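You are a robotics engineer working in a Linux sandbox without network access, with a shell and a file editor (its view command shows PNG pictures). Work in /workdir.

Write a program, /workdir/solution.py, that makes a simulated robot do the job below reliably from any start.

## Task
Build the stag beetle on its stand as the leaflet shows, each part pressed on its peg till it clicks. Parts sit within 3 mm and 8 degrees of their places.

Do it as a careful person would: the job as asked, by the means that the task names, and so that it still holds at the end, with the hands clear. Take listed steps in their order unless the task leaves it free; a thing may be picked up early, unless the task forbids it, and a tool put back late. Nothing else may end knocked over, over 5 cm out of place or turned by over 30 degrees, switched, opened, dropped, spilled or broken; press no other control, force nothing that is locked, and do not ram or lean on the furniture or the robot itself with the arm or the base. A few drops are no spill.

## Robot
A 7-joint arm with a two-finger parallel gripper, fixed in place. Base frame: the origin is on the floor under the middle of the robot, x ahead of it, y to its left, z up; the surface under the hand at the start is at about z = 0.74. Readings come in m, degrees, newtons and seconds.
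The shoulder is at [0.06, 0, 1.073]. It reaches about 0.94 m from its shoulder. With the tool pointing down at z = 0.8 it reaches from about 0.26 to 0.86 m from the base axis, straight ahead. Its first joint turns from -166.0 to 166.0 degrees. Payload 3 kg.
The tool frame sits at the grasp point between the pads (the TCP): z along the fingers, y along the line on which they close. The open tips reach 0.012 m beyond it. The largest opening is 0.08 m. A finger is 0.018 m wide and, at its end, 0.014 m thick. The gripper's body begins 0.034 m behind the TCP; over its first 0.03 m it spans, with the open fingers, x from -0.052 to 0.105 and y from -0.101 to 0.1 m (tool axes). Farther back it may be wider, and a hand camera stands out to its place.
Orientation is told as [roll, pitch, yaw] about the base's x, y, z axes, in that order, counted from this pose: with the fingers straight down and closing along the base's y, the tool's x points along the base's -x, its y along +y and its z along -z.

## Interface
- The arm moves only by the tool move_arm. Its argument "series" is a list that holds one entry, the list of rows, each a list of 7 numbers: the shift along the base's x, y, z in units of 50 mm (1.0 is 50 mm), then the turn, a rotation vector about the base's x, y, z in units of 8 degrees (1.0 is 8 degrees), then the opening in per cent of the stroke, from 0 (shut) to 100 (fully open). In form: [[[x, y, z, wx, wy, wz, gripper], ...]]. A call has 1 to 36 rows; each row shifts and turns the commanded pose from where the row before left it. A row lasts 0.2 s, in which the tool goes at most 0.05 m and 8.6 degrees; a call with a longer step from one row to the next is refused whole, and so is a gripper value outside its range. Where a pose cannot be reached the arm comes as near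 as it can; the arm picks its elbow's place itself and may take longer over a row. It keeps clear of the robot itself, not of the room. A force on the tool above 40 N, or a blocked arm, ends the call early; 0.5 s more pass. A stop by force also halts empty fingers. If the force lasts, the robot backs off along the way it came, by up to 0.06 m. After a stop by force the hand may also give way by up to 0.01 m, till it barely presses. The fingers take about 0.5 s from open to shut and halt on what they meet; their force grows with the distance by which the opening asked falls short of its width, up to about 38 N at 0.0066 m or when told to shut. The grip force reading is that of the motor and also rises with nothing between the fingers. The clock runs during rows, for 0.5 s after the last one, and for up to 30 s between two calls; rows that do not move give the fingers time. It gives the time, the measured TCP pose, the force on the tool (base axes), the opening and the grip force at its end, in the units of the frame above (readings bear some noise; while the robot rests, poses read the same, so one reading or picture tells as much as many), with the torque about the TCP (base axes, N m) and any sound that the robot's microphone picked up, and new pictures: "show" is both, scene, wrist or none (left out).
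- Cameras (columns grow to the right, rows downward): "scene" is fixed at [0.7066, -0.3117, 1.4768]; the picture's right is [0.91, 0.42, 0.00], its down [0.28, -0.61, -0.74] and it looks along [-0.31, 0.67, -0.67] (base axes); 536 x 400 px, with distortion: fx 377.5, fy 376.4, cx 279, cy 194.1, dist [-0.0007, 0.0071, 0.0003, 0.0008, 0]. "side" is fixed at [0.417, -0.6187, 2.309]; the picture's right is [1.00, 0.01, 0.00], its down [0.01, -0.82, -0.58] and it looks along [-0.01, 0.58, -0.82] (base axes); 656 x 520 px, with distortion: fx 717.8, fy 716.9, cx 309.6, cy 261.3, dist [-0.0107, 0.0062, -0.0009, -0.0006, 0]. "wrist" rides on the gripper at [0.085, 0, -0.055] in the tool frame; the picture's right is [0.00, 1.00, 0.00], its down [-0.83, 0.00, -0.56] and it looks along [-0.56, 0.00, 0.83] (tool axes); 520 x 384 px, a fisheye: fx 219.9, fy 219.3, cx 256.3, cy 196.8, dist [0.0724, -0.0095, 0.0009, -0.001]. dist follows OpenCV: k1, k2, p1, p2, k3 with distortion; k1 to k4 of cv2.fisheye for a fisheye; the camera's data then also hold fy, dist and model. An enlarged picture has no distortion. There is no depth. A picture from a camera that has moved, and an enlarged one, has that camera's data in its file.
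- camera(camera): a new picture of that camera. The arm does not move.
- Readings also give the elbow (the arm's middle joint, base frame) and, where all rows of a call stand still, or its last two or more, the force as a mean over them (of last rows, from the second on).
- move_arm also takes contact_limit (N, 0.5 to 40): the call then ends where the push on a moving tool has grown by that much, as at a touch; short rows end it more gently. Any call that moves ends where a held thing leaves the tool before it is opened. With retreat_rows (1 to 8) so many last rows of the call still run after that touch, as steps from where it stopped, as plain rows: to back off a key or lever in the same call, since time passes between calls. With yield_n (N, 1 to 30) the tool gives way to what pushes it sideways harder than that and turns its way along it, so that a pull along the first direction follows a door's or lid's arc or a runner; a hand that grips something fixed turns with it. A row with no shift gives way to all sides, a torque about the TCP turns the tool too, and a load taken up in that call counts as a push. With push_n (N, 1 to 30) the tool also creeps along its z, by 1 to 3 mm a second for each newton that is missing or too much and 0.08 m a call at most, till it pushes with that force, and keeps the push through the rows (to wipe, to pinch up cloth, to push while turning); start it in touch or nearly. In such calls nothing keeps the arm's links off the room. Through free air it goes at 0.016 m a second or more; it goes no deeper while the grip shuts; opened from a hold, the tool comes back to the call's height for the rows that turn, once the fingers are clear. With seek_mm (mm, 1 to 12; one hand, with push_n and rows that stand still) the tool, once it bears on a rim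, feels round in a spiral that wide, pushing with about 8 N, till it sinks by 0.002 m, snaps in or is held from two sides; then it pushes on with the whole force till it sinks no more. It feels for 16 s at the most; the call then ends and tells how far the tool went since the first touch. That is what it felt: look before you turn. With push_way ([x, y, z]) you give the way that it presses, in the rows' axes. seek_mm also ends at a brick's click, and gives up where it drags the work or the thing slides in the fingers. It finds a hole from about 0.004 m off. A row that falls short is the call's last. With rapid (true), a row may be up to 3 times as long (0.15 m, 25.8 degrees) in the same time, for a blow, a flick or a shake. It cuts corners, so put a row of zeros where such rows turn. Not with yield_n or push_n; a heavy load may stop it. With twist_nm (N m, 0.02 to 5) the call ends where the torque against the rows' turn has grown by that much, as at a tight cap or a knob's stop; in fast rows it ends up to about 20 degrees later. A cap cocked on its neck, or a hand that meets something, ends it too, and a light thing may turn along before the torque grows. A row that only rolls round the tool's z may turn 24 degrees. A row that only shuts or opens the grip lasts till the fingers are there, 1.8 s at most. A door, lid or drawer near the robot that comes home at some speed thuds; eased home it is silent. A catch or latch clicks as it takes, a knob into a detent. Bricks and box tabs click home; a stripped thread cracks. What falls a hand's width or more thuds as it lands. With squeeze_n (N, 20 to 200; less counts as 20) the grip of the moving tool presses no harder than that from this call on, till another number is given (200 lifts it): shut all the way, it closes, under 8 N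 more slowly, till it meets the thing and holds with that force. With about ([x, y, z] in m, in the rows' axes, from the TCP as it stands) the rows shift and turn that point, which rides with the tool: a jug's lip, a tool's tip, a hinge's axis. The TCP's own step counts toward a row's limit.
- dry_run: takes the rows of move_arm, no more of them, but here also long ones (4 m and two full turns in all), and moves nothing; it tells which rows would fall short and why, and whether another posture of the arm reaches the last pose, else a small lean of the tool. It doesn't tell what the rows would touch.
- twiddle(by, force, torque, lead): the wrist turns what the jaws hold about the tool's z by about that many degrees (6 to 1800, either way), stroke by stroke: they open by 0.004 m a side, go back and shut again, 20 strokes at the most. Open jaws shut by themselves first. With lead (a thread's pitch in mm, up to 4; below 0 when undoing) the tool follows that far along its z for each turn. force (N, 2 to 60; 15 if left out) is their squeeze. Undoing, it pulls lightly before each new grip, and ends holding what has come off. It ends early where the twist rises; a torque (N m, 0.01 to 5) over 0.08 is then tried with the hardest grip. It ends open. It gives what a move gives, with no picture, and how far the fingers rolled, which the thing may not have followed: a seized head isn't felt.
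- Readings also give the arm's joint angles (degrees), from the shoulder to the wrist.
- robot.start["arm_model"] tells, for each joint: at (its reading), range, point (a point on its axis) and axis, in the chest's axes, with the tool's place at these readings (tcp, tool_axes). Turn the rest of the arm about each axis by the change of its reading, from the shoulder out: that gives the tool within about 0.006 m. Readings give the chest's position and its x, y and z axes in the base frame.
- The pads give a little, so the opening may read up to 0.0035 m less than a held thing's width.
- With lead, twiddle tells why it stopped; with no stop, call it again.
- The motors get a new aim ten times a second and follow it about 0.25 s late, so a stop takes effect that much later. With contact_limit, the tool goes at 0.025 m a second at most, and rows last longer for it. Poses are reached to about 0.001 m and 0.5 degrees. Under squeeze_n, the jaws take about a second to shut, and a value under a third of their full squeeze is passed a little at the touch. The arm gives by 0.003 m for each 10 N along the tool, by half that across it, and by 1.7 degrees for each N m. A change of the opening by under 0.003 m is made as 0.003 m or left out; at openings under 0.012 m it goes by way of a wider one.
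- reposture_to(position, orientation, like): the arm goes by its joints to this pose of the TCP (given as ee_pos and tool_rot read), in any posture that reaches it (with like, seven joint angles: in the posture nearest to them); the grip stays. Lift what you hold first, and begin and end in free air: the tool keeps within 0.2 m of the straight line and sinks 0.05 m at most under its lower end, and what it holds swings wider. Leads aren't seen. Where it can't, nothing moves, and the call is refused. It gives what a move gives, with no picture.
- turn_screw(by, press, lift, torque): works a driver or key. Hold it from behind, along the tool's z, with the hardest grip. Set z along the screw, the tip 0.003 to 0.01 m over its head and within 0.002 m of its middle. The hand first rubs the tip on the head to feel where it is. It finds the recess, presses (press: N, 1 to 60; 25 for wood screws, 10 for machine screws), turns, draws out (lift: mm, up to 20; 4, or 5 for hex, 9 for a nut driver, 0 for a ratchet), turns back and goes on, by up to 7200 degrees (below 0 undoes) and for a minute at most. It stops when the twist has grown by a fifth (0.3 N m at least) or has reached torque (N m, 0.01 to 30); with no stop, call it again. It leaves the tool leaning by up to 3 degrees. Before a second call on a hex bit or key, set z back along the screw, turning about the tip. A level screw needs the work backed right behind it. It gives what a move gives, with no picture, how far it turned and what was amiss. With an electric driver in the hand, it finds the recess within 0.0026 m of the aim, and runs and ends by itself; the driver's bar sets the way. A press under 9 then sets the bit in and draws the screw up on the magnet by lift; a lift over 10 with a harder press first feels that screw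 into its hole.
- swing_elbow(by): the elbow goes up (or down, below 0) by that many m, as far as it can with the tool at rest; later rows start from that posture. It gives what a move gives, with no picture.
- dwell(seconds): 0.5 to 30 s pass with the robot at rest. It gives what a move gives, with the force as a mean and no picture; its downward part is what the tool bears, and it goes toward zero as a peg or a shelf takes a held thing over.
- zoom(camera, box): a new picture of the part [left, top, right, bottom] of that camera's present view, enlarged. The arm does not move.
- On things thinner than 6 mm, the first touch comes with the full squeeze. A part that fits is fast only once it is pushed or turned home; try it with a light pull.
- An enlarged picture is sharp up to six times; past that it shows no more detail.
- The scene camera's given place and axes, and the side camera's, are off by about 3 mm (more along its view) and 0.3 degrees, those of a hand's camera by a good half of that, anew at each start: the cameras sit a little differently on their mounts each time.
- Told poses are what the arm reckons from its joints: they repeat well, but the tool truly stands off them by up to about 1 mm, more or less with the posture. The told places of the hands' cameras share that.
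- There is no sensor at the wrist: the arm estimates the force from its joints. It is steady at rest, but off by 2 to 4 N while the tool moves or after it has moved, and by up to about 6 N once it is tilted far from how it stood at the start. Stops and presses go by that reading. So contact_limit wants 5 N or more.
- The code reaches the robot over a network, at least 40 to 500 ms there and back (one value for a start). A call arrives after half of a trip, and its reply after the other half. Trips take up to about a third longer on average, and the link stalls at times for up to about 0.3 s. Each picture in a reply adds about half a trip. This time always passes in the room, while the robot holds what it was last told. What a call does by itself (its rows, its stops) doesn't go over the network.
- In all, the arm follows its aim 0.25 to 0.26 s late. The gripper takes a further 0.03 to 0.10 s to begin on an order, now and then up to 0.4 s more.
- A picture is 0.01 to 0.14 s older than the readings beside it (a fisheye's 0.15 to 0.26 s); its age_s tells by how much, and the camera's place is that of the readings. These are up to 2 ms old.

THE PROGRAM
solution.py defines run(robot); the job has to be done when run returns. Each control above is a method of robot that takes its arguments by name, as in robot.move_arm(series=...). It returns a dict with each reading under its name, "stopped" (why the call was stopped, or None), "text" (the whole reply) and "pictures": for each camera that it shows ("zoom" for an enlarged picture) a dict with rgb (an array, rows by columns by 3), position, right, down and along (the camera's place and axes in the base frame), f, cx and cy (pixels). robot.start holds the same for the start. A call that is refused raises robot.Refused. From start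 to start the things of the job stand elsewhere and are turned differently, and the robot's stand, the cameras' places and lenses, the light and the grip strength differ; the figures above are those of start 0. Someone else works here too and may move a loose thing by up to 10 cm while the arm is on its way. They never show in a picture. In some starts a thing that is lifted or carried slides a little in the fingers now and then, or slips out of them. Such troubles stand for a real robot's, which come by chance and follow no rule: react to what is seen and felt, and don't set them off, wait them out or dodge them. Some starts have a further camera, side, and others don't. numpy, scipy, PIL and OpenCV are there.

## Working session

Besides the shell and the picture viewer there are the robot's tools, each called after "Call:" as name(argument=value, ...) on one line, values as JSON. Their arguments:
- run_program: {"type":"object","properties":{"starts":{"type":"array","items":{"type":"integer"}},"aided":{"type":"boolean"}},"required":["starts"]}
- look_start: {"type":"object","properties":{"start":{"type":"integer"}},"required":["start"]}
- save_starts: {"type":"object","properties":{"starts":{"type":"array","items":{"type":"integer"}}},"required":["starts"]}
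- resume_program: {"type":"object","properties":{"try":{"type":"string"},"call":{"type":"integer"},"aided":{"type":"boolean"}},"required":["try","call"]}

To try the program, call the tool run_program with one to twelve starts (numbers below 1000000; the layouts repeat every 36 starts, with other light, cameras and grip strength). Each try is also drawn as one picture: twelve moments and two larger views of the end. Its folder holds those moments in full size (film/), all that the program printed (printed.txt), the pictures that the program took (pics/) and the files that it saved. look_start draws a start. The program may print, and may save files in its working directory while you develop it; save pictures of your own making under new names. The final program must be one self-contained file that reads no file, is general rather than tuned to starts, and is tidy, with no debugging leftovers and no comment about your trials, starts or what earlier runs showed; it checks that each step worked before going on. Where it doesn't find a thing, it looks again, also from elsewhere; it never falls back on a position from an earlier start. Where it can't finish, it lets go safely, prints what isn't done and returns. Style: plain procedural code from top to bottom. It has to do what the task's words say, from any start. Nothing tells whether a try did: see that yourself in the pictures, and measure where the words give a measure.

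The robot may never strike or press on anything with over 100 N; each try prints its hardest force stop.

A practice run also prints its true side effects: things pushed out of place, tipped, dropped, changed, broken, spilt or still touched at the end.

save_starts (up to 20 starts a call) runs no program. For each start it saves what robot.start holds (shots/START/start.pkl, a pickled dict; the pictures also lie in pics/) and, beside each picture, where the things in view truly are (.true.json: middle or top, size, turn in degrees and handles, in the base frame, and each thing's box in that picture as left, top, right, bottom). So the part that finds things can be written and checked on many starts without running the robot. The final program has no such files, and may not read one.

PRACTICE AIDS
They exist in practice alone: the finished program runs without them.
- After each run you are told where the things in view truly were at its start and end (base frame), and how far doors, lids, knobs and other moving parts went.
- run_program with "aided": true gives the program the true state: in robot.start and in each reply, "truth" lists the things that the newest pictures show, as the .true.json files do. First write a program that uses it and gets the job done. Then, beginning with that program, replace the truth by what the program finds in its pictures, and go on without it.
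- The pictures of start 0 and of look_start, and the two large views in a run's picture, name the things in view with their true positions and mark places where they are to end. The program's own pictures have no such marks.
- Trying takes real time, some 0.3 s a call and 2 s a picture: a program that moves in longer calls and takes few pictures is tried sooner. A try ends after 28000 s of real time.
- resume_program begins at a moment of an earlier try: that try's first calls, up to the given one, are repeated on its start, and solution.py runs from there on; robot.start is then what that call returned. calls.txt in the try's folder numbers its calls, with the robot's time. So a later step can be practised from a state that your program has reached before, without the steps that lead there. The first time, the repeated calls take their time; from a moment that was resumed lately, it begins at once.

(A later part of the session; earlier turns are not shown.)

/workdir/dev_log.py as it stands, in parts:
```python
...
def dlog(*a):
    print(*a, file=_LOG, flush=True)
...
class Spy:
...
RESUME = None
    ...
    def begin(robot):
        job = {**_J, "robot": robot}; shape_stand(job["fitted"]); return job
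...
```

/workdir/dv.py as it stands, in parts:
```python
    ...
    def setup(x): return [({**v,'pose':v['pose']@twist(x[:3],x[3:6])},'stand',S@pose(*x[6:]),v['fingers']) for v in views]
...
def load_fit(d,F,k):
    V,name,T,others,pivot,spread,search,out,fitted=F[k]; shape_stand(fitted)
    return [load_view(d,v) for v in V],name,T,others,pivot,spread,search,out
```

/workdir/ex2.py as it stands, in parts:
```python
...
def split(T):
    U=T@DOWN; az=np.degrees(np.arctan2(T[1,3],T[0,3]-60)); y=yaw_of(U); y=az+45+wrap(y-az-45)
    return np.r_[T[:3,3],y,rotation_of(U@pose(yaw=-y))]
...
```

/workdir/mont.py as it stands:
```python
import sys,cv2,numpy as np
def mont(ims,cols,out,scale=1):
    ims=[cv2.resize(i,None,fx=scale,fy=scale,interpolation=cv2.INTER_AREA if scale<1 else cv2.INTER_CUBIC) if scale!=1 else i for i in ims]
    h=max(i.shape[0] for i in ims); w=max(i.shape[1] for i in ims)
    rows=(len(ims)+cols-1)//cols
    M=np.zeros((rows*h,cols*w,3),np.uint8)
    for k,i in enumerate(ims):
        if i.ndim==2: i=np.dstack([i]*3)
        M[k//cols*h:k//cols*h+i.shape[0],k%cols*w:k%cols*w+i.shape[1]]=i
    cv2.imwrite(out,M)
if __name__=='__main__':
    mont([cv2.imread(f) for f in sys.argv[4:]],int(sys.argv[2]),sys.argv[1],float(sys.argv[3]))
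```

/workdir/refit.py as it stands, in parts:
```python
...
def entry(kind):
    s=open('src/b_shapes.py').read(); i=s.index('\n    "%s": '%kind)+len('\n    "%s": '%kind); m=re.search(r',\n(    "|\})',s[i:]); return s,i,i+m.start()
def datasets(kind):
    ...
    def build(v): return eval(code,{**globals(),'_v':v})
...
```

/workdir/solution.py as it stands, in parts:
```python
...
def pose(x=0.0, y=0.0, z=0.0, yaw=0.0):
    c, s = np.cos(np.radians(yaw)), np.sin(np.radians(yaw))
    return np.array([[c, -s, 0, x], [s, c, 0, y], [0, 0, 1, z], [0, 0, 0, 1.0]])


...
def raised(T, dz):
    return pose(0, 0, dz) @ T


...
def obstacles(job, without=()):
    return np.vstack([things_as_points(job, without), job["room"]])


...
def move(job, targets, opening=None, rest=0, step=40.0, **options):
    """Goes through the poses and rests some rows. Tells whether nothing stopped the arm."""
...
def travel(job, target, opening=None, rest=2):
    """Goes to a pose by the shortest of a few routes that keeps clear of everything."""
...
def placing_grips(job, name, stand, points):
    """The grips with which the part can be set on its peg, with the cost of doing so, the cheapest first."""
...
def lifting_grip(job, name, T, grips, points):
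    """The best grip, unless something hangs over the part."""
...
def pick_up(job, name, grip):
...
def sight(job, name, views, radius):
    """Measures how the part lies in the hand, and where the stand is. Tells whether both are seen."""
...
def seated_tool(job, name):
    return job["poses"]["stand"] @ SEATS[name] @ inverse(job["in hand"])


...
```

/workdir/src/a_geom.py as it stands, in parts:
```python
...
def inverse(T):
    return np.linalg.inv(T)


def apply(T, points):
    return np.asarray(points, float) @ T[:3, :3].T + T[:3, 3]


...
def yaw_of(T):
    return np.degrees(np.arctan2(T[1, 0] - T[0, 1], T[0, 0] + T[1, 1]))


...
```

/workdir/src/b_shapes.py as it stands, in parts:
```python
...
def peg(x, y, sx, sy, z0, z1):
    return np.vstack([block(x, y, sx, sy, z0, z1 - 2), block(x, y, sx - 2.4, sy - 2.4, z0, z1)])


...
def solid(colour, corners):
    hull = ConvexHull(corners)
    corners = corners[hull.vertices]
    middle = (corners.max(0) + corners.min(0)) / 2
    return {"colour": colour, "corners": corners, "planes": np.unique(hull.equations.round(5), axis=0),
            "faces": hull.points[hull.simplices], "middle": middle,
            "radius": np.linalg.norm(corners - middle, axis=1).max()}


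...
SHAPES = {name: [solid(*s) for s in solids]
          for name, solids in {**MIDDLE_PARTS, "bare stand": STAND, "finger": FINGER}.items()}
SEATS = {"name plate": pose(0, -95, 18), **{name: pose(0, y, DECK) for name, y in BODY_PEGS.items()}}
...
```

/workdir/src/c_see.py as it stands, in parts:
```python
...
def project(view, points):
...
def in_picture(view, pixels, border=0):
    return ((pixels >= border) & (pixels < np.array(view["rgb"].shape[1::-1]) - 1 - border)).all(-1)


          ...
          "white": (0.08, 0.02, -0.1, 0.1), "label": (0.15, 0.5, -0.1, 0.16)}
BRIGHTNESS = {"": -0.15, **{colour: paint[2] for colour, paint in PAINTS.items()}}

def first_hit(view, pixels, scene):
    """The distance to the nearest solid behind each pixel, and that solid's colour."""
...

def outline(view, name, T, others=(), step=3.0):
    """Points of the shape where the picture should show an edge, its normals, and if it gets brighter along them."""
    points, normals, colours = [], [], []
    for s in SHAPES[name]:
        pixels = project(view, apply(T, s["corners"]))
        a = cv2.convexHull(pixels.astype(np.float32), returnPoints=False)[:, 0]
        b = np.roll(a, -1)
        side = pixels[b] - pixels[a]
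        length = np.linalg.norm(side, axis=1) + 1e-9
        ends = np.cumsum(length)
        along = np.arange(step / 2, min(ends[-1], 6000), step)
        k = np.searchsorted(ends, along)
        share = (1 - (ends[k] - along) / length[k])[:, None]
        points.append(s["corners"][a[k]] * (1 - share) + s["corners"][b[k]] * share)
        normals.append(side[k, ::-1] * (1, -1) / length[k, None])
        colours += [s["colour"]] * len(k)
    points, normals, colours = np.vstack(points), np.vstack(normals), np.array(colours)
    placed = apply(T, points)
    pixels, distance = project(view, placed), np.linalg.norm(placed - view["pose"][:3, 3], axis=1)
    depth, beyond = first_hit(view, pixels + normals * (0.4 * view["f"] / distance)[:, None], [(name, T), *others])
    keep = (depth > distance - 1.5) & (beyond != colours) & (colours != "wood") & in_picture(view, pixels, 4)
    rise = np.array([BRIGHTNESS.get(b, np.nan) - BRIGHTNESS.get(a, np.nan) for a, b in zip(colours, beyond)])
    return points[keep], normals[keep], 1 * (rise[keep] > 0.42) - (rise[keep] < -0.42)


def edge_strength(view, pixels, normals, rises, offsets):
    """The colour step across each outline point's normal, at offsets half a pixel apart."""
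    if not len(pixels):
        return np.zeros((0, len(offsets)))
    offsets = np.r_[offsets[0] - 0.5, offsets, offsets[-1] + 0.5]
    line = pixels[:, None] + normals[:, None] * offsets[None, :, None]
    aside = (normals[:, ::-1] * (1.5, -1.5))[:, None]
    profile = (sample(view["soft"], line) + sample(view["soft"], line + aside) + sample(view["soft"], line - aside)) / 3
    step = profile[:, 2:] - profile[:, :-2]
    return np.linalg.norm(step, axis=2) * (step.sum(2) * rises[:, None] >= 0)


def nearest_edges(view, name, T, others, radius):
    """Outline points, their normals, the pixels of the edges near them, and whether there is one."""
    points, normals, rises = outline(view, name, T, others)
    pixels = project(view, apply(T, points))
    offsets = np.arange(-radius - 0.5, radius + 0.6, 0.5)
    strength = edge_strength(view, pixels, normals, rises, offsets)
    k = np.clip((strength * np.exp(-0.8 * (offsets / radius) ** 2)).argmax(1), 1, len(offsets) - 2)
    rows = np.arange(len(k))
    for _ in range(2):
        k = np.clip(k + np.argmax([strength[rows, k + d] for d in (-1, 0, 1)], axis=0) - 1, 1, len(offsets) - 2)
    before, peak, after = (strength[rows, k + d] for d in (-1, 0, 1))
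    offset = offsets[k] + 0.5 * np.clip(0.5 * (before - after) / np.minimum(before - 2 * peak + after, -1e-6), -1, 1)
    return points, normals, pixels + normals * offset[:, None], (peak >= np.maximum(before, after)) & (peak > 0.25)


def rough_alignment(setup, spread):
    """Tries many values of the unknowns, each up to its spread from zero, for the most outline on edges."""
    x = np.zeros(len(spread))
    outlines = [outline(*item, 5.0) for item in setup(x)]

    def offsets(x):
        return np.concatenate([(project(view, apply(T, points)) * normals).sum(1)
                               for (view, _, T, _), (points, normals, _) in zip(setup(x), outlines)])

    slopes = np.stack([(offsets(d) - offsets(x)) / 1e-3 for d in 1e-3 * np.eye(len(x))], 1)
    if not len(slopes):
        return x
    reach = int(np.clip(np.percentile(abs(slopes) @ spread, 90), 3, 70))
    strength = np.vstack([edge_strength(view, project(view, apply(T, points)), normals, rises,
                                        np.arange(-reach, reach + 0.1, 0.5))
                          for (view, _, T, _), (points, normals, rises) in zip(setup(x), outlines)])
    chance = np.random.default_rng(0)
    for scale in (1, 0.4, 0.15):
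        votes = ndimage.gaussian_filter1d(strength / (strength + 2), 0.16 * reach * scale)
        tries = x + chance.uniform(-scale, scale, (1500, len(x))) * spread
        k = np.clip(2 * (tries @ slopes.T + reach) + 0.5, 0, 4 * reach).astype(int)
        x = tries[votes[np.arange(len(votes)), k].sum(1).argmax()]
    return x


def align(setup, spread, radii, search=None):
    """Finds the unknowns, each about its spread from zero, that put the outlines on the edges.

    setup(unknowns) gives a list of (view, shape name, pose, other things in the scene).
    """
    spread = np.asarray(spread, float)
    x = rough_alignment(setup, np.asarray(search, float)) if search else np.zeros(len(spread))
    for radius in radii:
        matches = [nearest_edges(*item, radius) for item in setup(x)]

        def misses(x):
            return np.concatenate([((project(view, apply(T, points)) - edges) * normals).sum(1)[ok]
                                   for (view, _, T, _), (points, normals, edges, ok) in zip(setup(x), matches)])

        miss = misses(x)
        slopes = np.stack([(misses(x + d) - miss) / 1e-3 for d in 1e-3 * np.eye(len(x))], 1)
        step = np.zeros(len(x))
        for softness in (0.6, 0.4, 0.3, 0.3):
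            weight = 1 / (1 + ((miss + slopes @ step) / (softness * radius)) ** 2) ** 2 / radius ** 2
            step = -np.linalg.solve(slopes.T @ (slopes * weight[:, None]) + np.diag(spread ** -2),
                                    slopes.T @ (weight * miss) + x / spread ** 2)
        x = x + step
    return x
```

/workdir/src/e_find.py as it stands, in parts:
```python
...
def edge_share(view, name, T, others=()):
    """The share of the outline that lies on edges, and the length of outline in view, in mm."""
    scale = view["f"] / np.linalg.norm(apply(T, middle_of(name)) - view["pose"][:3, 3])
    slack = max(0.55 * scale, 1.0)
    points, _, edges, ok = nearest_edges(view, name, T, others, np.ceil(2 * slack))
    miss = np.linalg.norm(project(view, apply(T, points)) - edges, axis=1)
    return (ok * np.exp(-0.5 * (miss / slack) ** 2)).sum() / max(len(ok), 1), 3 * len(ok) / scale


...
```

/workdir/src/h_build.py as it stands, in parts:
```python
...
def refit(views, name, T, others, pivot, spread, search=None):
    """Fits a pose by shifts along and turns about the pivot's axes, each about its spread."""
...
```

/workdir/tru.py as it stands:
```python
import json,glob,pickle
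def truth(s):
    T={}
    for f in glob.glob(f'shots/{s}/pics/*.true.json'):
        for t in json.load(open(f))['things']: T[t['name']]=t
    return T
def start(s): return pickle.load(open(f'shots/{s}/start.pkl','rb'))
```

View /workdir/v/a.png

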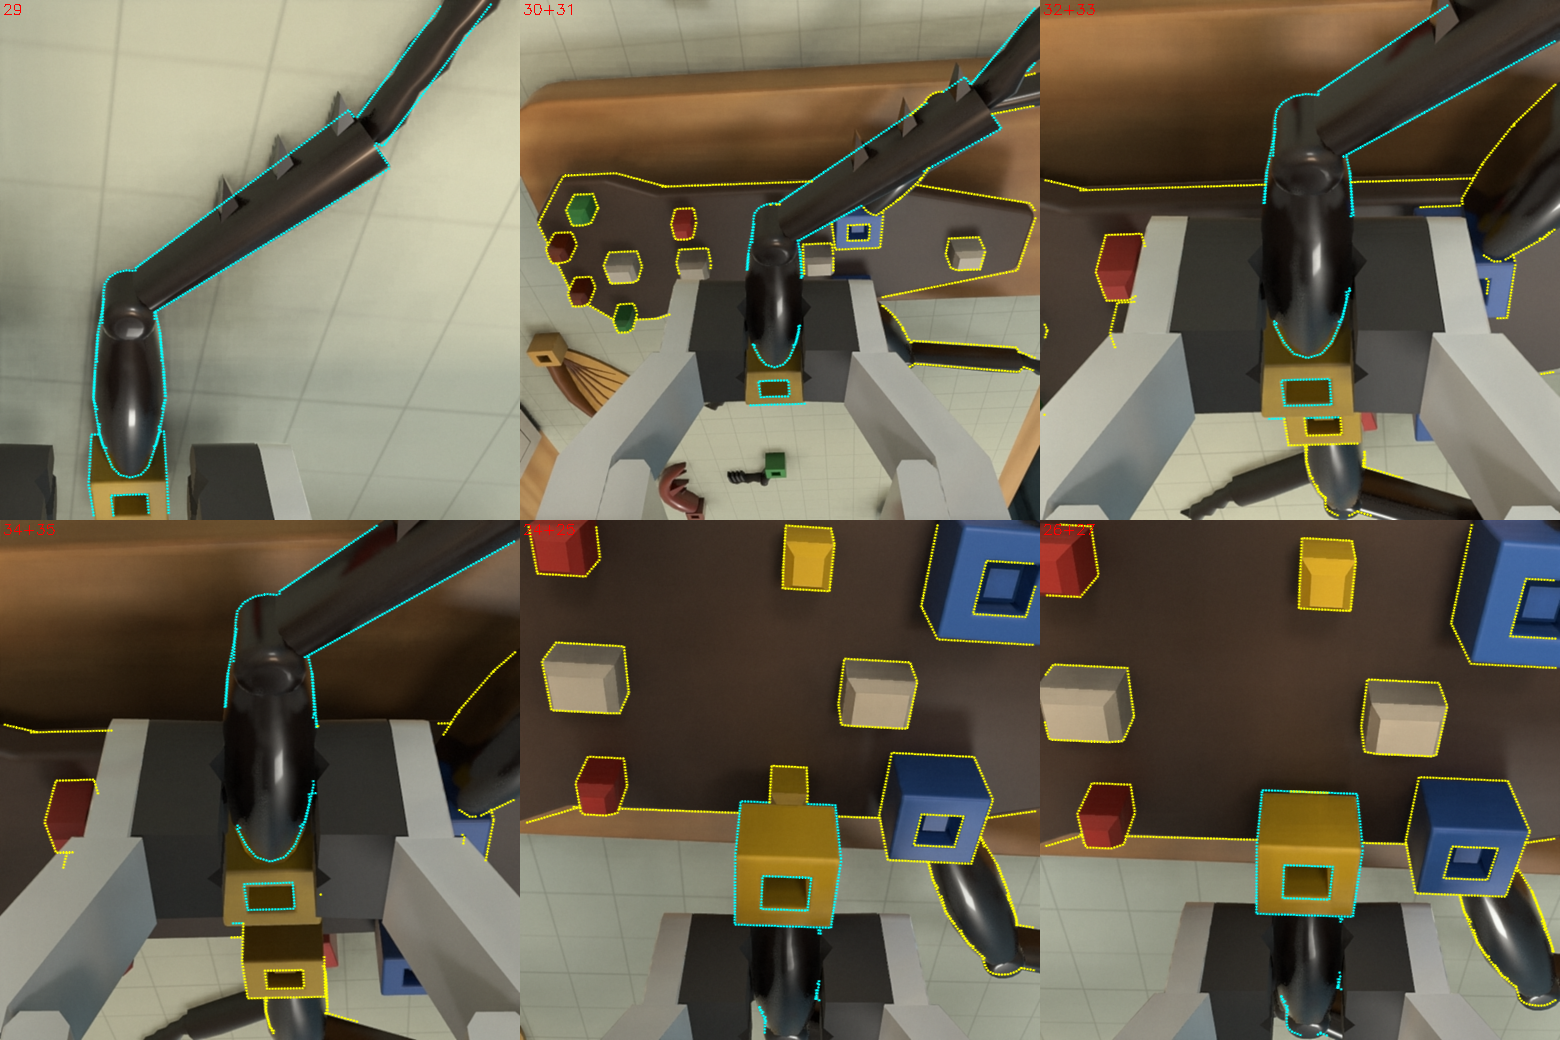

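```bash
cd /workdir; cat > ex7.py <<'EOF'


def run(robot):
    job = begin(robot); _J["job"] = job; name = "right middle leg"; pts = obstacles(job, [name])
    grips = placing_grips(job, name, job["poses"]["stand"], pts); dlog([(g["key"], round(g["cost"])) for g in grips])
    grip = lifting_grip(job, name, job["poses"][name], grips, pts)
    pick_up(job, name, grip); views = []
    travel(job, raised(seated_tool(job, name), 45)); sight(job, name, views, 55)
    for radius, off in [(1.1, (0, 0)), (1.1, (0.8, 0)), (1.1, (-0.8, 0)), (1.1, (0, 0.8)), (1.1, (0, -0.8)), (1.1, (1.6, 0)), (1.1, (0, 1.4)), (1.1, (0, -1.4)), (0, (0.8, 0)), (0, (1.6, 0)), (1.1, (-1.5, 0))]:
        dlog("== offset", radius, off)
        move(job, [raised(seated_tool(job, name), 45)], rest=2); views = []; sight(job, name, views, 55)
        move(job, [raised(seated_tool(job, name), 13)], rest=2); sight(job, name, views, 36)
        target = pose(*job["poses"]["stand"][:3, :3] @ (*off, 0)) @ seated_tool(job, name)
        for height in (11.5, 10.5):
            lag = (job["aim"] - job["tool"])[:3, 3].clip(-1, 1)
            move(job, [pose(*lag) @ raised(target, height)], step=2, rest=2, contact_limit=6)
        lag = (job["aim"] - job["tool"])[:3, 3].clip(-1, 1); target = pose(*lag) @ target
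        path = [pose(radius * np.cos(a), radius * np.sin(a), h) @ target for a, h in zip(np.arange(30) * 1.25, np.linspace(9.5, 5, 30))]
        move(job, path + [raised(target, 4.3)], rest=3, contact_limit=12)
        sight(job, name, views[-1:], 36)
        move(job, [raised(job["aim"], 12)], rest=1)
EOF
python3 - <<'EOF'
import re
d=open('/workdir/dev_log.py').read()
a,b=d.split('_run = run')
open('/workdir/dev_a.py','w').write(a); open('/workdir/dev_b.py','w').write('_run = run'+b)
EOF
rm dev_log.py; cat > build.sh <<'EOF'
#!/bin/bash
# build.sh final | dev [resume.pkl [extra.py]]
cd /workdir
if [ "$1" = final ]; then cat src/[a-z]_*.py > solution.py; else cat src/[a-z]_*.py dev_a.py $3 dev_b.py > solution.py; fi
if [ -n "$2" ]; then sed -i "s|^RESUME = None|RESUME = '/workdir/$2'|" solution.py; fi
python3 -m py_compile solution.py
EOF
./build.sh dev runs/020_start0/job112.pkl ex7.py
```

```text
(no output)
```

Call:
resume_program(try="020_start0", call=112, aided=true)

```text
start 0: the program ran to its end; ended at 357 s after 108 calls; force stops 0; side effects: beetle middle right is still touched; picture: runs/021_start0/film.png
truly, at the start (base frame, m): beetle stand middle [0.375, 0.421, 0.762], turned -46.0 degrees; beetle abdomen middle [0.602, 0.143, 0.751], turned 125.0 degrees; beetle thorax middle [0.085, 0.627, 0.759], turned -55.0 degrees; neck shield middle [0.778, 0.36, 0.754], turned -4.0 degrees; beetle head middle [0.011, 0.684, 0.752], turned 142.0 degrees; name plate middle [0.732, 0.197, 0.747], turned 129.0 degrees; left front leg middle [0.315, 0.544, 0.746], turned -37.0 degrees; left middle leg middle [0.189, 0.582, 0.746], turned -51.0 degrees; left hind leg middle [0.222, 0.47, 0.746], turned -75.0 degrees; left jaw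 middle [0.253, 0.714, 0.746], turned -138.0 degrees; left feeler middle [0.23, 0.649, 0.746], turned -45.0 degrees; left wing middle [0.362, 0.624, 0.745], turned -44.0 degrees; left wing case middle [0.137, 0.769, 0.748], turned -148.0 degrees; right front leg middle [0.516, 0.374, 0.746], turned -54.0 degrees; right middle leg middle [0.528, 0.213, 0.746], turned -36.0 degrees; right hind leg middle [0.445, 0.249, 0.746], turned -6.0 degrees
truly, at the end (base frame, m): beetle stand middle [0.374, 0.415, 0.762], turned -49.0 degrees; beetle abdomen middle [0.602, 0.143, 0.751], turned 125.0 degrees; beetle thorax middle [0.085, 0.627, 0.759], turned -55.0 degrees; neck shield middle [0.778, 0.36, 0.754], turned -4.0 degrees; beetle head middle [0.011, 0.684, 0.752], turned 142.0 degrees; name plate middle [0.732, 0.197, 0.747], turned 129.0 degrees; left front leg middle [0.315, 0.544, 0.746], turned -37.0 degrees; left middle leg middle [0.328, 0.461, 0.782], turned -49.0 degrees; left hind leg middle [0.301, 0.419, 0.782], turned -49.0 degrees; left jaw middle [0.253, 0.714, 0.746], turned -138.0 degrees; left feeler middle [0.23, 0.649, 0.746], turned -45.0 degrees; left wing middle [0.362, 0.624, 0.745], turned -44.0 degrees; left wing case middle [0.137, 0.769, 0.748], turned -148.0 degrees; right front leg middle [0.516, 0.374, 0.746], turned -54.0 degrees; right middle leg middle [0.412, 0.363, 0.797], turned -50.0 degrees; right hind leg middle [0.367, 0.342, 0.782], turned -50.0 degrees
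```

```bash
cd /workdir; grep -v -e '^    fit' -e zoom runs/021_start0/trace.txt | cut -c1-210 | sed 's/ \[right middle leg/ [rm/'
```

```text
[(('right middle leg', 21, -1.2, 176.2), 16), (('right middle leg', 21, -1.2, -3.8), 16), (('right middle leg', 21, -1.2, -3.8), 17), (('right middle leg', 21, -1.2, 176.2), 18), (('right middle leg', 21, -1.2,
  take_hold: right middle leg (21, -1.2, 176.2) lean0 cost16 at[245.0, -75.0, 6.0]
#113  travel<close_in r9 t180 p[523.3,245.8,809.0] F[1.0,-3.0,1.0] w21.1 q[15,23,10,131,-10,24,-105]
#115  close_in<take_hold r3 c8 t183 p[522.8,245.6,770.1] F[0.0,-2.0,1.0] w21.1
#117  take_hold<pick_up r6 c8 t186 p[522.7,245.8,754.3] F[-0.0,-1.0,1.0] w21.1
#118  take_hold<pick_up r1 t187 p[522.7,245.8,754.4] F[0.0,-1.0,1.0] w11.2
#119  rise<pick_up r1 t188 p[522.1,245.7,784.8] F[2.0,-1.0,1.0] w11.2 [rm (528,214,776,-37,0)]
#120  travel r7 t190 p[416.0,405.0,837.0] F[1.0,-2.0,1.0] w11.2 q[33,21,14,129,-10,29,-74] [rm (416,372,828,-48,0)]
    sight True rel[-0.5,1.4,46.9][0.1,0.1,-0.2] grip[1.3,-0.5,1.8][-0.1,0.0,0.7]
== offset 1.1 (0, 0)
#122   r3 t191 p[415.6,404.3,836.6] F[1.0,-3.0,1.0] w11.2
    sight True rel[-0.6,0.6,46.4][0.1,0.1,-0.5] grip[0.9,-0.5,1.8][-0.1,0.0,0.9]
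#124   r3 t193 p[415.3,403.9,804.4] F[-0.0,-2.0,-0.0] w11.2 [rm (415,371,796,-47,0)]
    sight True rel[-1.3,0.2,14.0][0.1,0.1,-0.0] grip[0.4,-0.5,1.7][-0.1,0.0,1.0]
#126   r4 c6 t195 p[416.7,403.3,802.9] F[-0.0,-3.0,1.0] w11.2 [rm (417,371,795,-47,0)]
#127   r3 c6 t196 p[416.0,402.8,801.6] F[-0.0,-2.0,0.0] w11.2 [rm (416,370,793,-47,0)]
#128   r34 c12 t204 p[415.8,402.3,794.0] F[1.0,-1.0,-1.0] w11.2 [rm (416,370,785,-47,1)]
    sight True rel[1.0,-0.4,3.7][0.1,0.1,0.4] grip[1.0,-0.8,1.7][-0.1,0.0,0.6]
#130   r2 t205 p[415.9,402.4,805.8] F[1.0,-1.0,-2.0] w11.2 [rm (416,370,797,-47,1)]
== offset 1.1 (0.8, 0)
#131   r3 t206 p[415.2,403.9,835.2] F[1.0,-1.0,2.0] w11.2 [rm (415,371,826,-47,1)]
    sight True rel[-0.7,0.2,44.9][0.1,0.1,0.8] grip[1.0,-0.6,1.7][-0.1,0.0,0.2]
#133   r3 t208 p[414.9,404.0,803.3] F[0.0,-1.0,1.0] w11.2 [rm (415,371,794,-47,1)]
    sight True rel[-0.8,0.5,12.9][0.1,0.1,-0.4] grip[1.3,-0.7,1.7][-0.1,0.0,0.9]
#135   r4 c6 t210 p[415.7,402.3,802.2] F[0.0,-2.0,2.0] w11.2
#136   r3 c6 t211 p[416.2,402.8,801.3] F[1.0,-3.0,1.0] w11.2 [rm (417,370,792,-47,1)]
#137   r34 c12 t219 p[415.6,402.3,793.3] F[1.0,0.0,2.0] w11.2 [rm (416,370,784,-47,2)]
    sight True rel[1.2,-0.8,3.1][0.1,-0.0,1.0] grip[1.5,-0.4,1.8][-0.1,-0.0,0.1]
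#139   r2 t220 p[415.6,402.2,804.9] F[1.0,0.0,2.0] w11.2 [rm (416,369,796,-47,2)]
== offset 1.1 (-0.8, 0)
#140   r3 t222 p[414.9,404.5,834.1] F[1.0,-2.0,1.0] w11.2 [rm (415,372,825,-48,2)]
    sight True rel[-0.9,0.7,43.9][0.0,0.1,0.2] grip[1.4,-0.4,1.8][-0.1,-0.0,-0.1]
#142   r3 t223 p[414.8,403.5,802.1] F[0.0,-1.0,-1.0] w11.2 [rm (414,371,793,-48,2)]
    sight True rel[-0.0,-0.0,12.0][0.0,0.1,-0.2] grip[1.6,-0.4,1.8][-0.1,-0.0,0.3]
#144   r3 c6 t225 p[414.5,404.4,801.9] F[1.0,-1.0,0.0] w11.2
#145   r3 c6 t226 p[414.5,404.3,800.5] F[0.0,-1.0,0.0] w11.2 [rm (414,372,791,-48,2)]
#146   r34 c12 t234 p[415.1,403.4,794.1] F[2.0,-5.0,4.0] w11.2 [rm (415,370,782,-47,9)]
    sight True rel[0.4,-0.1,8.5][0.1,8.3,0.2] grip[3.5,-0.5,0.4][-0.4,-8.2,0.3]
#148   r2 t235 p[414.0,403.8,804.6] F[2.0,-1.0,0.0] w11.2 [rm (414,371,793,-47,9)]
== offset 1.1 (0, 0.8)
#149   r4 t237 p[413.7,405.6,831.0] F[2.0,-2.0,1.0] w11.2 [rm (415,372,823,-47,1)]
    sight True rel[-0.8,0.6,42.6][0.2,0.1,0.3] grip[2.7,-0.7,0.4][-0.4,-8.2,0.1]
#151   r3 t238 p[413.6,405.3,799.0] F[1.0,-2.0,-0.0] w11.2 [rm (414,371,791,-47,1)]
    sight True rel[-0.4,0.1,10.5][0.2,0.1,0.2] grip[3.2,-0.3,0.4][-0.4,-8.2,0.3]
#153   r3 c6 t240 p[414.4,405.5,798.9] F[0.0,-2.0,-0.0] w11.2 [rm (416,372,791,-47,1)]
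#154   r3 c6 t241 p[414.5,405.7,797.9] F[0.0,-2.0,-0.0] w11.2
#155   r34 c12 t249 p[414.3,404.1,791.0] F[2.0,-4.0,3.0] w11.2 [rm (416,370,783,-47,1)]
    sight True rel[0.3,-0.0,2.3][0.1,-0.2,0.6] grip[2.7,-0.6,0.4][-0.4,-8.2,-0.2]
#157   r2 t250 p[413.7,405.3,801.8] F[1.0,-2.0,0.0] w11.2 [rm (415,371,794,-47,1)]
== offset 1.1 (0, -0.8)
#158   r3 t252 p[414.0,404.7,829.8] F[1.0,-2.0,2.0] w11.2 [rm (415,371,822,-48,1)]
    sight True rel[0.8,0.4,41.3][0.2,0.1,-0.3] grip[3.5,-0.7,0.4][-0.4,-8.3,0.1]
#160   r3 t254 p[412.7,405.6,798.0] F[0.0,-1.0,-0.0] w11.2 [rm (414,372,789,-47,2)]
    sight True rel[-0.8,-0.3,9.5][0.2,0.1,0.3] grip[3.4,-0.5,0.4][-0.4,-8.3,0.1]
#162   r3 c6 t255 p[413.3,404.6,796.9] F[1.0,-1.0,1.0] w11.2
#163   r3 c6 t257 p[413.3,404.6,797.0] F[1.0,-1.0,1.0] w11.2
#164   r34 c12 t264 p[413.0,404.4,790.6] F[3.0,-3.0,6.0] w11.2 [rm (414,371,783,-48,0)]
    sight True rel[0.5,-0.3,1.9][0.1,-0.1,-1.3] grip[3.6,-0.7,0.4][-0.3,-8.2,1.5]
#166   r2 t266 p[412.3,404.1,800.8] F[1.0,-0.0,-0.0] w11.2 [beetle stand (373,421,762,-46,0)] [left middle leg (325,465,782,-46,0)] [left hind leg (300,422,782,-46,0)] [rm (413,370,793,-48,0)] [ri
== offset 1.1 (1.6, 0)
#167   r3 t267 p[413.3,405.3,829.2] F[1.0,-1.0,1.0] w11.2 [rm (415,372,822,-46,0)]
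    sight True rel[0.8,1.2,40.5][-0.1,0.1,0.7] grip[3.2,-1.0,0.4][-0.3,-8.2,1.0]
#169   r3 t268 p[411.7,404.7,796.7] F[3.0,-3.0,2.0] w11.2 [rm (413,371,789,-47,0)]
    sight True rel[0.6,-0.5,8.3][-0.1,-0.1,-0.0] grip[3.5,-0.7,0.4][-0.3,-8.2,1.2]
#171   r3 c6 t270 p[412.5,405.1,795.7] F[2.0,-3.0,2.0] w11.2
#172   r3 c6 t272 p[412.9,404.4,794.6] F[1.0,-2.0,1.0] w11.2 [rm (414,371,787,-47,1)]
#173   r34 c12 t279 p[413.0,404.0,790.7] F[-0.0,-3.0,8.0] w11.2 [rm (414,370,783,-47,0)]
    sight True rel[1.7,0.2,2.0][0.1,-0.1,-0.5] grip[3.8,-0.4,0.4][-0.3,-8.2,1.8]
#175   r2 t280 p[412.6,403.6,799.0] F[2.0,-2.0,1.0] w11.2 [rm (414,370,792,-47,0)]
== offset 1.1 (0, 1.4)
#176   r3 t282 p[412.0,405.0,827.2] F[2.0,-2.0,2.0] w11.2 [rm (414,371,820,-46,0)]
    sight True rel[-0.3,0.2,38.5][-0.2,0.0,1.0] grip[3.1,-0.7,0.4][-0.3,-8.2,0.8]
#178   r3 t284 p[412.2,404.0,795.3] F[1.0,-2.0,2.0] w11.2 [rm (413,370,787,-47,2)]
    sight True rel[0.8,-0.4,6.6][-0.2,0.0,0.4] grip[3.3,-0.5,0.4][-0.4,-8.2,0.5]
#180   r3 c6 t285 p[412.4,404.5,795.6] F[2.0,-5.0,4.0] w11.2
#181   r3 c6 t286 p[412.7,404.7,795.5] F[0.0,-8.0,7.0] w11.2
#182   r34 c12 t294 p[412.9,405.2,790.8] F[1.0,-8.0,11.0] w11.2 [rm (415,371,777,-45,15)]
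    sight True rel[-1.8,0.8,6.9][1.1,15.2,1.7] grip[3.6,-0.5,1.8][-0.0,-23.4,-1.0]
#184   r2 t296 p[412.1,406.4,798.2] F[0.0,-1.0,2.0] w11.2 [rm (414,373,785,-46,15)]
== offset 1.1 (0, -1.4)
#185   r5 t297 p[411.4,404.9,826.6] F[0.0,0.0,1.0] w11.2 [rm (414,369,821,-47,0)]
    sight True rel[0.7,-0.5,37.9][0.1,0.1,-0.1] grip[3.9,-0.3,1.8][-0.0,-23.4,-0.9]
#187   r3 t299 p[411.2,405.5,794.0] F[-0.0,-0.0,1.0] w11.2 [rm (413,370,788,-48,1)]
    sight True rel[-0.6,0.2,5.1][0.1,0.2,0.1] grip[3.1,-0.7,1.8][-0.0,-23.4,-1.1]
#189   r3 c6 t301 p[410.9,404.8,794.7] F[1.0,2.0,2.0] w11.2
#190   r3 c6 t302 p[410.9,404.8,794.6] F[3.0,3.0,5.0] w11.2
#191   r34 c12 t309 p[409.4,403.4,789.5] F[-0.0,1.0,10.0] w11.2 [beetle stand (372,419,762,-47,0)] [left middle leg (324,463,782,-47,0)] [left hind leg (298,420,782,-47,0)] [rm (411,368,783,-49,1)
    sight False rel[-0.6,-2.2,0.4][0.4,0.1,-1.1] grip[2.7,-0.6,1.8][0.2,-23.4,0.2]
#193   r2 t311 p[408.7,401.9,797.0] F[0.0,-0.0,1.0] w11.2 [rm (410,366,791,-49,1)]
== offset 0 (0.8, 0)
#194   r3 t312 p[411.2,404.5,825.3] F[1.0,-1.0,2.0] w11.2 [rm (414,369,819,-48,0)]
    sight True rel[-0.6,3.2,36.6][0.2,0.0,0.9] grip[3.8,-0.9,1.8][0.3,-23.4,0.4]
#196   r3 t314 p[408.9,401.7,792.6] F[1.0,-0.0,1.0] w11.2 [rm (411,366,786,-48,1)]
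    sight True rel[-1.2,-0.3,3.3][0.2,0.0,0.3] grip[2.7,-0.7,1.8][0.3,-23.4,0.5]
#198   r4 c6 t316 p[409.1,401.3,793.1] F[-0.0,2.0,1.0] w11.2 [beetle stand (371,417,762,-48,0)]
#199   r3 c6 t317 p[409.9,400.6,792.6] F[-2.0,3.0,3.0] w11.2 [left middle leg (326,462,782,-48,0)] [right hind leg (366,344,782,-49,0)]
#200   r34 c12 t325 p[410.8,400.4,788.8] F[-2.0,0.0,11.0] w11.2 [rm (412,365,783,-48,0)]
    sight False rel[0.9,0.2,-0.5][0.4,-0.1,-0.0] grip[2.5,-0.5,1.8][0.4,-23.5,0.9]
#202   r2 t326 p[411.0,398.6,796.8] F[1.0,0.0,1.0] w11.2 [beetle stand (373,416,762,-49,0)] [left hind leg (300,419,782,-49,0)] [rm (413,363,791,-48,0)]
== offset 0 (1.6, 0)
#203   r3 t328 p[409.6,400.6,824.5] F[0.0,-1.0,2.0] w11.2 [rm (411,365,819,-48,1)]
    sight True rel[-1.9,-0.4,35.6][-0.2,0.1,0.9] grip[3.7,-0.6,1.8][0.4,-23.5,0.8]
#205   r3 t329 p[410.5,399.1,792.1] F[1.0,-1.0,2.0] w11.2 [rm (411,363,786,-50,2)]
    sight True rel[-1.9,-0.2,2.4][-0.1,0.2,-0.1] grip[1.9,-0.6,1.8][0.4,-23.5,1.0]
#207   r4 c6 t331 p[411.3,398.3,792.3] F[0.0,-3.0,2.0] w11.2 STOP stopped in row 3: the force on the tool changed by as much as was aske [left middle leg (328,461,782,-49,0)] [right hind leg (367,342,782,-50,0)
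#208   r7 c6 t333 p[412.3,397.3,800.1] F[1.0,-1.0,0.0] w11.2 [rm (413,362,793,-49,2)]
#209   r34 c12 t341 p[412.1,398.1,793.6] F[0.0,2.0,3.0] w11.2 [rm (413,363,787,-49,2)]
    sight False rel[0.4,0.2,4.2][0.0,0.4,0.4] grip[2.4,-0.7,1.8][0.4,-23.5,1.0]
#211   r2 t342 p[412.6,396.2,804.5] F[1.0,-0.0,-0.0] w11.2 [rm (414,361,798,-49,2)]
== offset 1.1 (-1.5, 0)
#212   r3 t343 p[410.4,399.0,833.1] F[-0.0,-2.0,0.0] w11.2 [rm (412,363,827,-49,2)]
    sight True rel[-1.3,-0.5,44.2][-0.1,0.2,0.9] grip[3.8,-0.8,1.8][0.4,-23.5,0.9]
#214   r3 t345 p[410.7,399.0,800.2] F[1.0,-1.0,-1.0] w11.2 [rm (411,363,794,-50,2)]
    sight True rel[-1.9,-0.6,11.0][-0.3,0.2,0.8] grip[3.0,-0.4,1.8][0.3,-23.5,0.5]
#216   r3 c6 t347 p[411.5,399.2,800.1] F[0.0,-1.0,-0.0] w11.2
#217   r3 c6 t348 p[410.3,398.8,799.2] F[0.0,-1.0,-0.0] w11.2
#218   r34 c12 t356 p[411.2,398.4,792.1] F[1.0,-2.0,-0.0] w11.2 [rm (412,363,785,-50,2)]
    sight True rel[-2.3,0.1,2.3][0.4,0.1,-0.1] grip[1.7,-0.5,1.8][0.4,-23.5,0.9]
#220   r2 t357 p[411.2,398.5,803.6] F[-1.0,-1.0,-0.0] w11.2 [rm (412,363,797,-50,2)]
end real390s
```

```bash
cd /workdir; python3 - <<'EOF'
s=open('src/b_shapes.py').read()
s=s.replace('''            "faces": hull.points[hull.simplices], "middle": middle,''','''            "faces": hull.points[hull.simplices], "middle": middle, "square": len(corners) <= 12,''')
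open('src/b_shapes.py','w').write(s)
s=open('src/c_see.py').read()
old=s[s.index('def outline('):s.index('def edge_strength')]
new='''def outline(view, name, T, others=(), step=3.0):
    """Points of the shape where the picture should show an edge, their normals, and their kinds.

    A kind is whether the picture gets brighter along the normal, and whether the edge is of a block or a peg.
    """
    points, normals, colours, square = [], [], [], []
    for s in SHAPES[name]:
        pixels = project(view, apply(T, s["corners"]))
        if (pixels.max(0) < 0).any() or (pixels.min(0) > view["rgb"].shape[1::-1]).any():
            continue
        a = cv2.convexHull(pixels.astype(np.float32), returnPoints=False)[:, 0]
        b = np.roll(a, -1)
        side = pixels[b] - pixels[a]
        length = np.linalg.norm(side, axis=1) + 1e-9
        ends = np.cumsum(length)
        along = np.arange(step / 2, min(ends[-1], 6000), step)
        k = np.searchsorted(ends, along)
        share = (1 - (ends[k] - along) / length[k])[:, None]
        points += list(s["corners"][a[k]] * (1 - share) + s["corners"][b[k]] * share)
        normals += list(side[k, ::-1] * (1, -1) / length[k, None])
        colours += [s["colour"]] * len(k)
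        square += [s["square"]] * len(k)
    points, normals, colours = np.reshape(points, (-1, 3)), np.reshape(normals, (-1, 2)), np.array(colours, "U6")
    placed = apply(T, points)
    pixels, distance = project(view, placed), np.linalg.norm(placed - view["pose"][:3, 3], axis=1)
    depth, beyond = first_hit(view, pixels + normals * (0.4 * view["f"] / distance)[:, None], [(name, T), *others])
    keep = (depth > distance - 1.5) & (beyond != colours) & (colours != "wood") & in_picture(view, pixels, 4)
    rise = np.array([BRIGHTNESS.get(b, np.nan) - BRIGHTNESS.get(a, np.nan) for a, b in zip(colours, beyond)])
    return points[keep], normals[keep], np.c_[1 * (rise > 0.42) - (rise < -0.42), square][keep]


'''
s=s.replace(old,new)
s=s.replace('def edge_strength(view, pixels, normals, rises, offsets):','def edge_strength(view, pixels, normals, kinds, offsets):')
s=s.replace('(step.sum(2) * rises[:, None] >= 0)','(step.sum(2) * kinds[:, :1] >= 0)')
s=s.replace('''"""Outline points, their normals, the pixels of the edges near them, and whether there is one."""
    points, normals, rises = outline''','''"""Outline points, their normals, the pixels of the edges near them, and their weights (0 with no edge)."""
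    points, normals, kinds = outline''')
s=s.replace('strength = edge_strength(view, pixels, normals, rises, offsets)','strength = edge_strength(view, pixels, normals, kinds, offsets)')
s=s.replace('''    return points, normals, pixels + normals * offset[:, None], (peak >= np.maximum(before, after)) & (peak > 0.25)''','''    found = (peak >= np.maximum(before, after)) & (peak > 0.25)
    return points, normals, pixels + normals * offset[:, None], found * np.where(kinds[:, 1], 1, ROUND_WEIGHT)''')
s=s.replace('normals, rises,\n','normals, kinds,\n').replace('(points, normals, rises) in zip','(points, normals, kinds) in zip')
s=s.replace('''        def misses(x):
            return np.concatenate([((project(view, apply(T, points)) - edges) * normals).sum(1)[ok]
                                   for (view, _, T, _), (points, normals, edges, ok) in zip(setup(x), matches)])

        miss = misses(x)''','''        def misses(x):
            return np.concatenate([((project(view, apply(T, points)) - edges) * normals).sum(1)
                                   for (view, _, T, _), (points, normals, edges, _) in zip(setup(x), matches)])

        miss, trust = misses(x), np.concatenate([match[3] for match in matches])''')
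s=s.replace('weight = 1 / (1 + ((miss','weight = trust / (1 + ((miss')
s=s.replace('BRIGHTNESS = {"": -0.15','ROUND_WEIGHT = 0.1\nBRIGHTNESS = {"": -0.15')
open('src/c_see.py','w').write(s)
s=open('src/e_find.py').read()
s=s.replace('''    points, _, edges, ok = nearest_edges(view, name, T, others, np.ceil(2 * slack))
    miss = np.linalg.norm(project(view, apply(T, points)) - edges, axis=1)
    return (ok * np.exp(-0.5 * (miss / slack) ** 2)).sum() / max(len(ok), 1), 3 * len(ok) / scale''','''    points, _, edges, weight = nearest_edges(view, name, T, others, np.ceil(2 * slack))
    miss = np.linalg.norm(project(view, apply(T, points)) - edges, axis=1)
    return np.exp(-0.5 * (miss[weight > 0] / slack) ** 2).sum() / max(len(miss), 1), 3 * len(miss) / scale''')
open('src/e_find.py','w').write(s)
EOF
cat > t16.py <<'EOF'
exec(open('dv.py').read())
for w in (1,.1,.01):
  ROUND_WEIGHT=w; print('weight',w)
  for d,ks in (('runs/020_start0',(1,9,21,29)),('runs/021_start0',(1,))):
    F=pickle.load(open(d+'/fits.pkl','rb'))
    for k in ks:
        V,name,T,others,pivot,spread,search,out=load_fit(d,F,k); U=refit(V,name,out,others,pivot,spread); print('  pick',name,U[2,3].round(2),end='')
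  print()
  for d,ks in (('runs/020_start0',(5,13,25,33)),('runs/021_start0',(7,13))):
    F=pickle.load(open(d+'/fits.pkl','rb'))
    for k in ks:
        V,name,T,others,pivot,spread,search,out=load_fit(d,F,k); U=refit(V,name,out,others,pivot,(2,2,2,.02,.02,1)); print('  stand',U[2,3].round(2),end='')
  print()
  for d,ks in (('runs/020_start0',(6,14,26,34)),('runs/021_start0',(8,14))):
    F=pickle.load(open(d+'/fits.pkl','rb'))
    for k in ks:
        V,name,T,others,pivot,spread,search,out=load_fit(d,F,k); H=refit(V,name,out,others,pivot,spread); H2=refit(V,name,out,others,pivot,(2,2,3,.1,.1,2))
        V,_,T,others,pivot,spread,search,out=load_fit(d,F,k+1); out=out.copy(); out[2,3]=739.3; S=refit(V,'stand',out,others,pivot,(2,2,.01,.02,.02,1))
        print('   ',name,(inverse(S@SEATS[name])@H)[:3,3].round(2),(inverse(S@SEATS[name])@H2)[:3,3].round(2),S[:2,3].round(2),yaw_of(S).round(2))
EOF
python3 t16.py
```

```text
weight 1
  pick left hind leg 739.03  pick right hind leg 739.31  pick left middle leg 739.32  pick right middle leg 739.47  pick right middle leg 739.43
  stand 739.19  stand 739.29  stand 739.36  stand 739.2  stand 739.5  stand 739.52
    left hind leg [-0.23 -0.37  3.99] [-0.61 -0.61  3.57] [374.91 419.73] -46.42
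    right hind leg [-1.29 -0.19  6.13] [ 0.35 -0.52  7.12] [375.17 419.56] -46.74
    left middle leg [0.32 0.06 4.91] [-0.8   0.03  4.01] [374.64 419.97] -46.54
    right middle leg [0.9  0.47 6.68] [ 1.54 -0.    7.39] [374.83 420.2 ] -46.72
    right middle leg [ 1.13 -0.56  3.78] [ 1.42 -0.65  4.08] [374.72 420.03] -46.69
    right middle leg [ 1.14 -0.83  3.05] [ 0.84 -0.76  2.72] [374.66 419.56] -46.8
weight 0.1
  pick left hind leg 737.96  pick right hind leg 738.96  pick left middle leg 738.93  pick right middle leg 739.05  pick right middle leg 739.06
  stand 739.19  stand 739.32  stand 739.36  stand 739.2  stand 739.46  stand 739.57
    left hind leg [-0.13 -0.41  3.99] [-0.49 -0.63  3.59] [374.84 419.79] -46.55
    right hind leg [-1.11  0.5   6.13] [-0.08 -0.07  6.72] [374.98 419.77] -46.39
    left middle leg [0.33 0.06 4.91] [-0.8   0.05  4.  ] [374.63 419.95] -46.5
    right middle leg [0.2  0.47 6.68] [0.9  0.44 7.07] [374.85 420.2 ] -46.55
    right middle leg [-0.15 -0.44  3.79] [ 1.35 -0.46  4.62] [374.7  420.03] -46.59
    right middle leg [ 1.46 -0.69  3.05] [ 1.97 -0.59  4.51] [374.49 419.68] -46.6
weight 0.01
  pick left hind leg 737.95  pick right hind leg 738.67  pick left middle leg 738.82  pick right middle leg 738.89  pick right middle leg 738.85
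  stand 739.19  stand 739.32  stand 739.36  stand 739.21  stand 739.48  stand 739.59
    left hind leg [-0.12 -0.41  3.99] [-0.48 -0.63  3.59] [374.84 419.8 ] -46.55
    right hind leg [-1.12  0.52  6.13] [-0.27  0.06  6.6 ] [374.97 419.8 ] -46.4
    left middle leg [0.33 0.06 4.91] [-0.76  0.05  4.03] [374.63 419.95] -46.49
    right middle leg [0.13 0.39 6.68] [0.77 0.36 7.02] [374.92 420.18] -46.42
    right middle leg [-0.22 -0.16  3.79] [ 0.93 -0.21  4.41] [374.71 420.01] -46.54
    right middle leg [ 1.57 -0.68  3.05] [ 1.58 -0.62  4.29] [374.44 419.74] -46.57
```

```bash
cd /workdir; cat > t17.py <<'EOF'
exec(open('dv.py').read())
ims=[]
def zc(d,k,centre,half=14):
    F=pickle.load(open(d+'/fits.pkl','rb')); V,name,T,others,pivot,spread,search,out=load_fit(d,F,k); U=refit(V,name,out,others,pivot,spread); v=V[-1]
    c=project(v,apply(U,centre)); sc=v['f']/np.linalg.norm(apply(U,centre)-v['pose'][:3,3]); kk=250/(half*sc)
    M=np.array([[kk,0,250-kk*c[0]],[0,kk,250-kk*c[1]]]); im=cv2.warpAffine(np.ascontiguousarray(v['rgb'][:,:,::-1]),M,(500,500),flags=cv2.INTER_CUBIC)
    im=(255*(im/255.)**.7).astype(np.uint8)
    P,N,E,W=nearest_edges(v,name,U,list(others)+v['fingers'],4)
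    for p in project(v,apply(U,P))*kk+M[:,2]: cv2.circle(im,(int(p[0]*16),int(p[1]*16)),16,(255,255,0),-1,cv2.LINE_AA,4)
    for p in E[W>0]*kk+M[:,2]: cv2.circle(im,(int(p[0]*16),int(p[1]*16)),12,(0,0,255),-1,cv2.LINE_AA,4)
    ims.append(im)
zc('runs/020_start0',26,(0,0,6)); zc('runs/020_start0',27,(-20,-4,42)); zc('runs/020_start0',27,(20,-4,42))
zc('runs/021_start0',8,(3,0,9),18); zc('runs/021_start0',14,(3,0,9),18); zc('runs/020_start0',1,(0,0,6))
mont(ims,3,'v/a.png')
EOF
python3 t17.py
```

```text
(no output)
```

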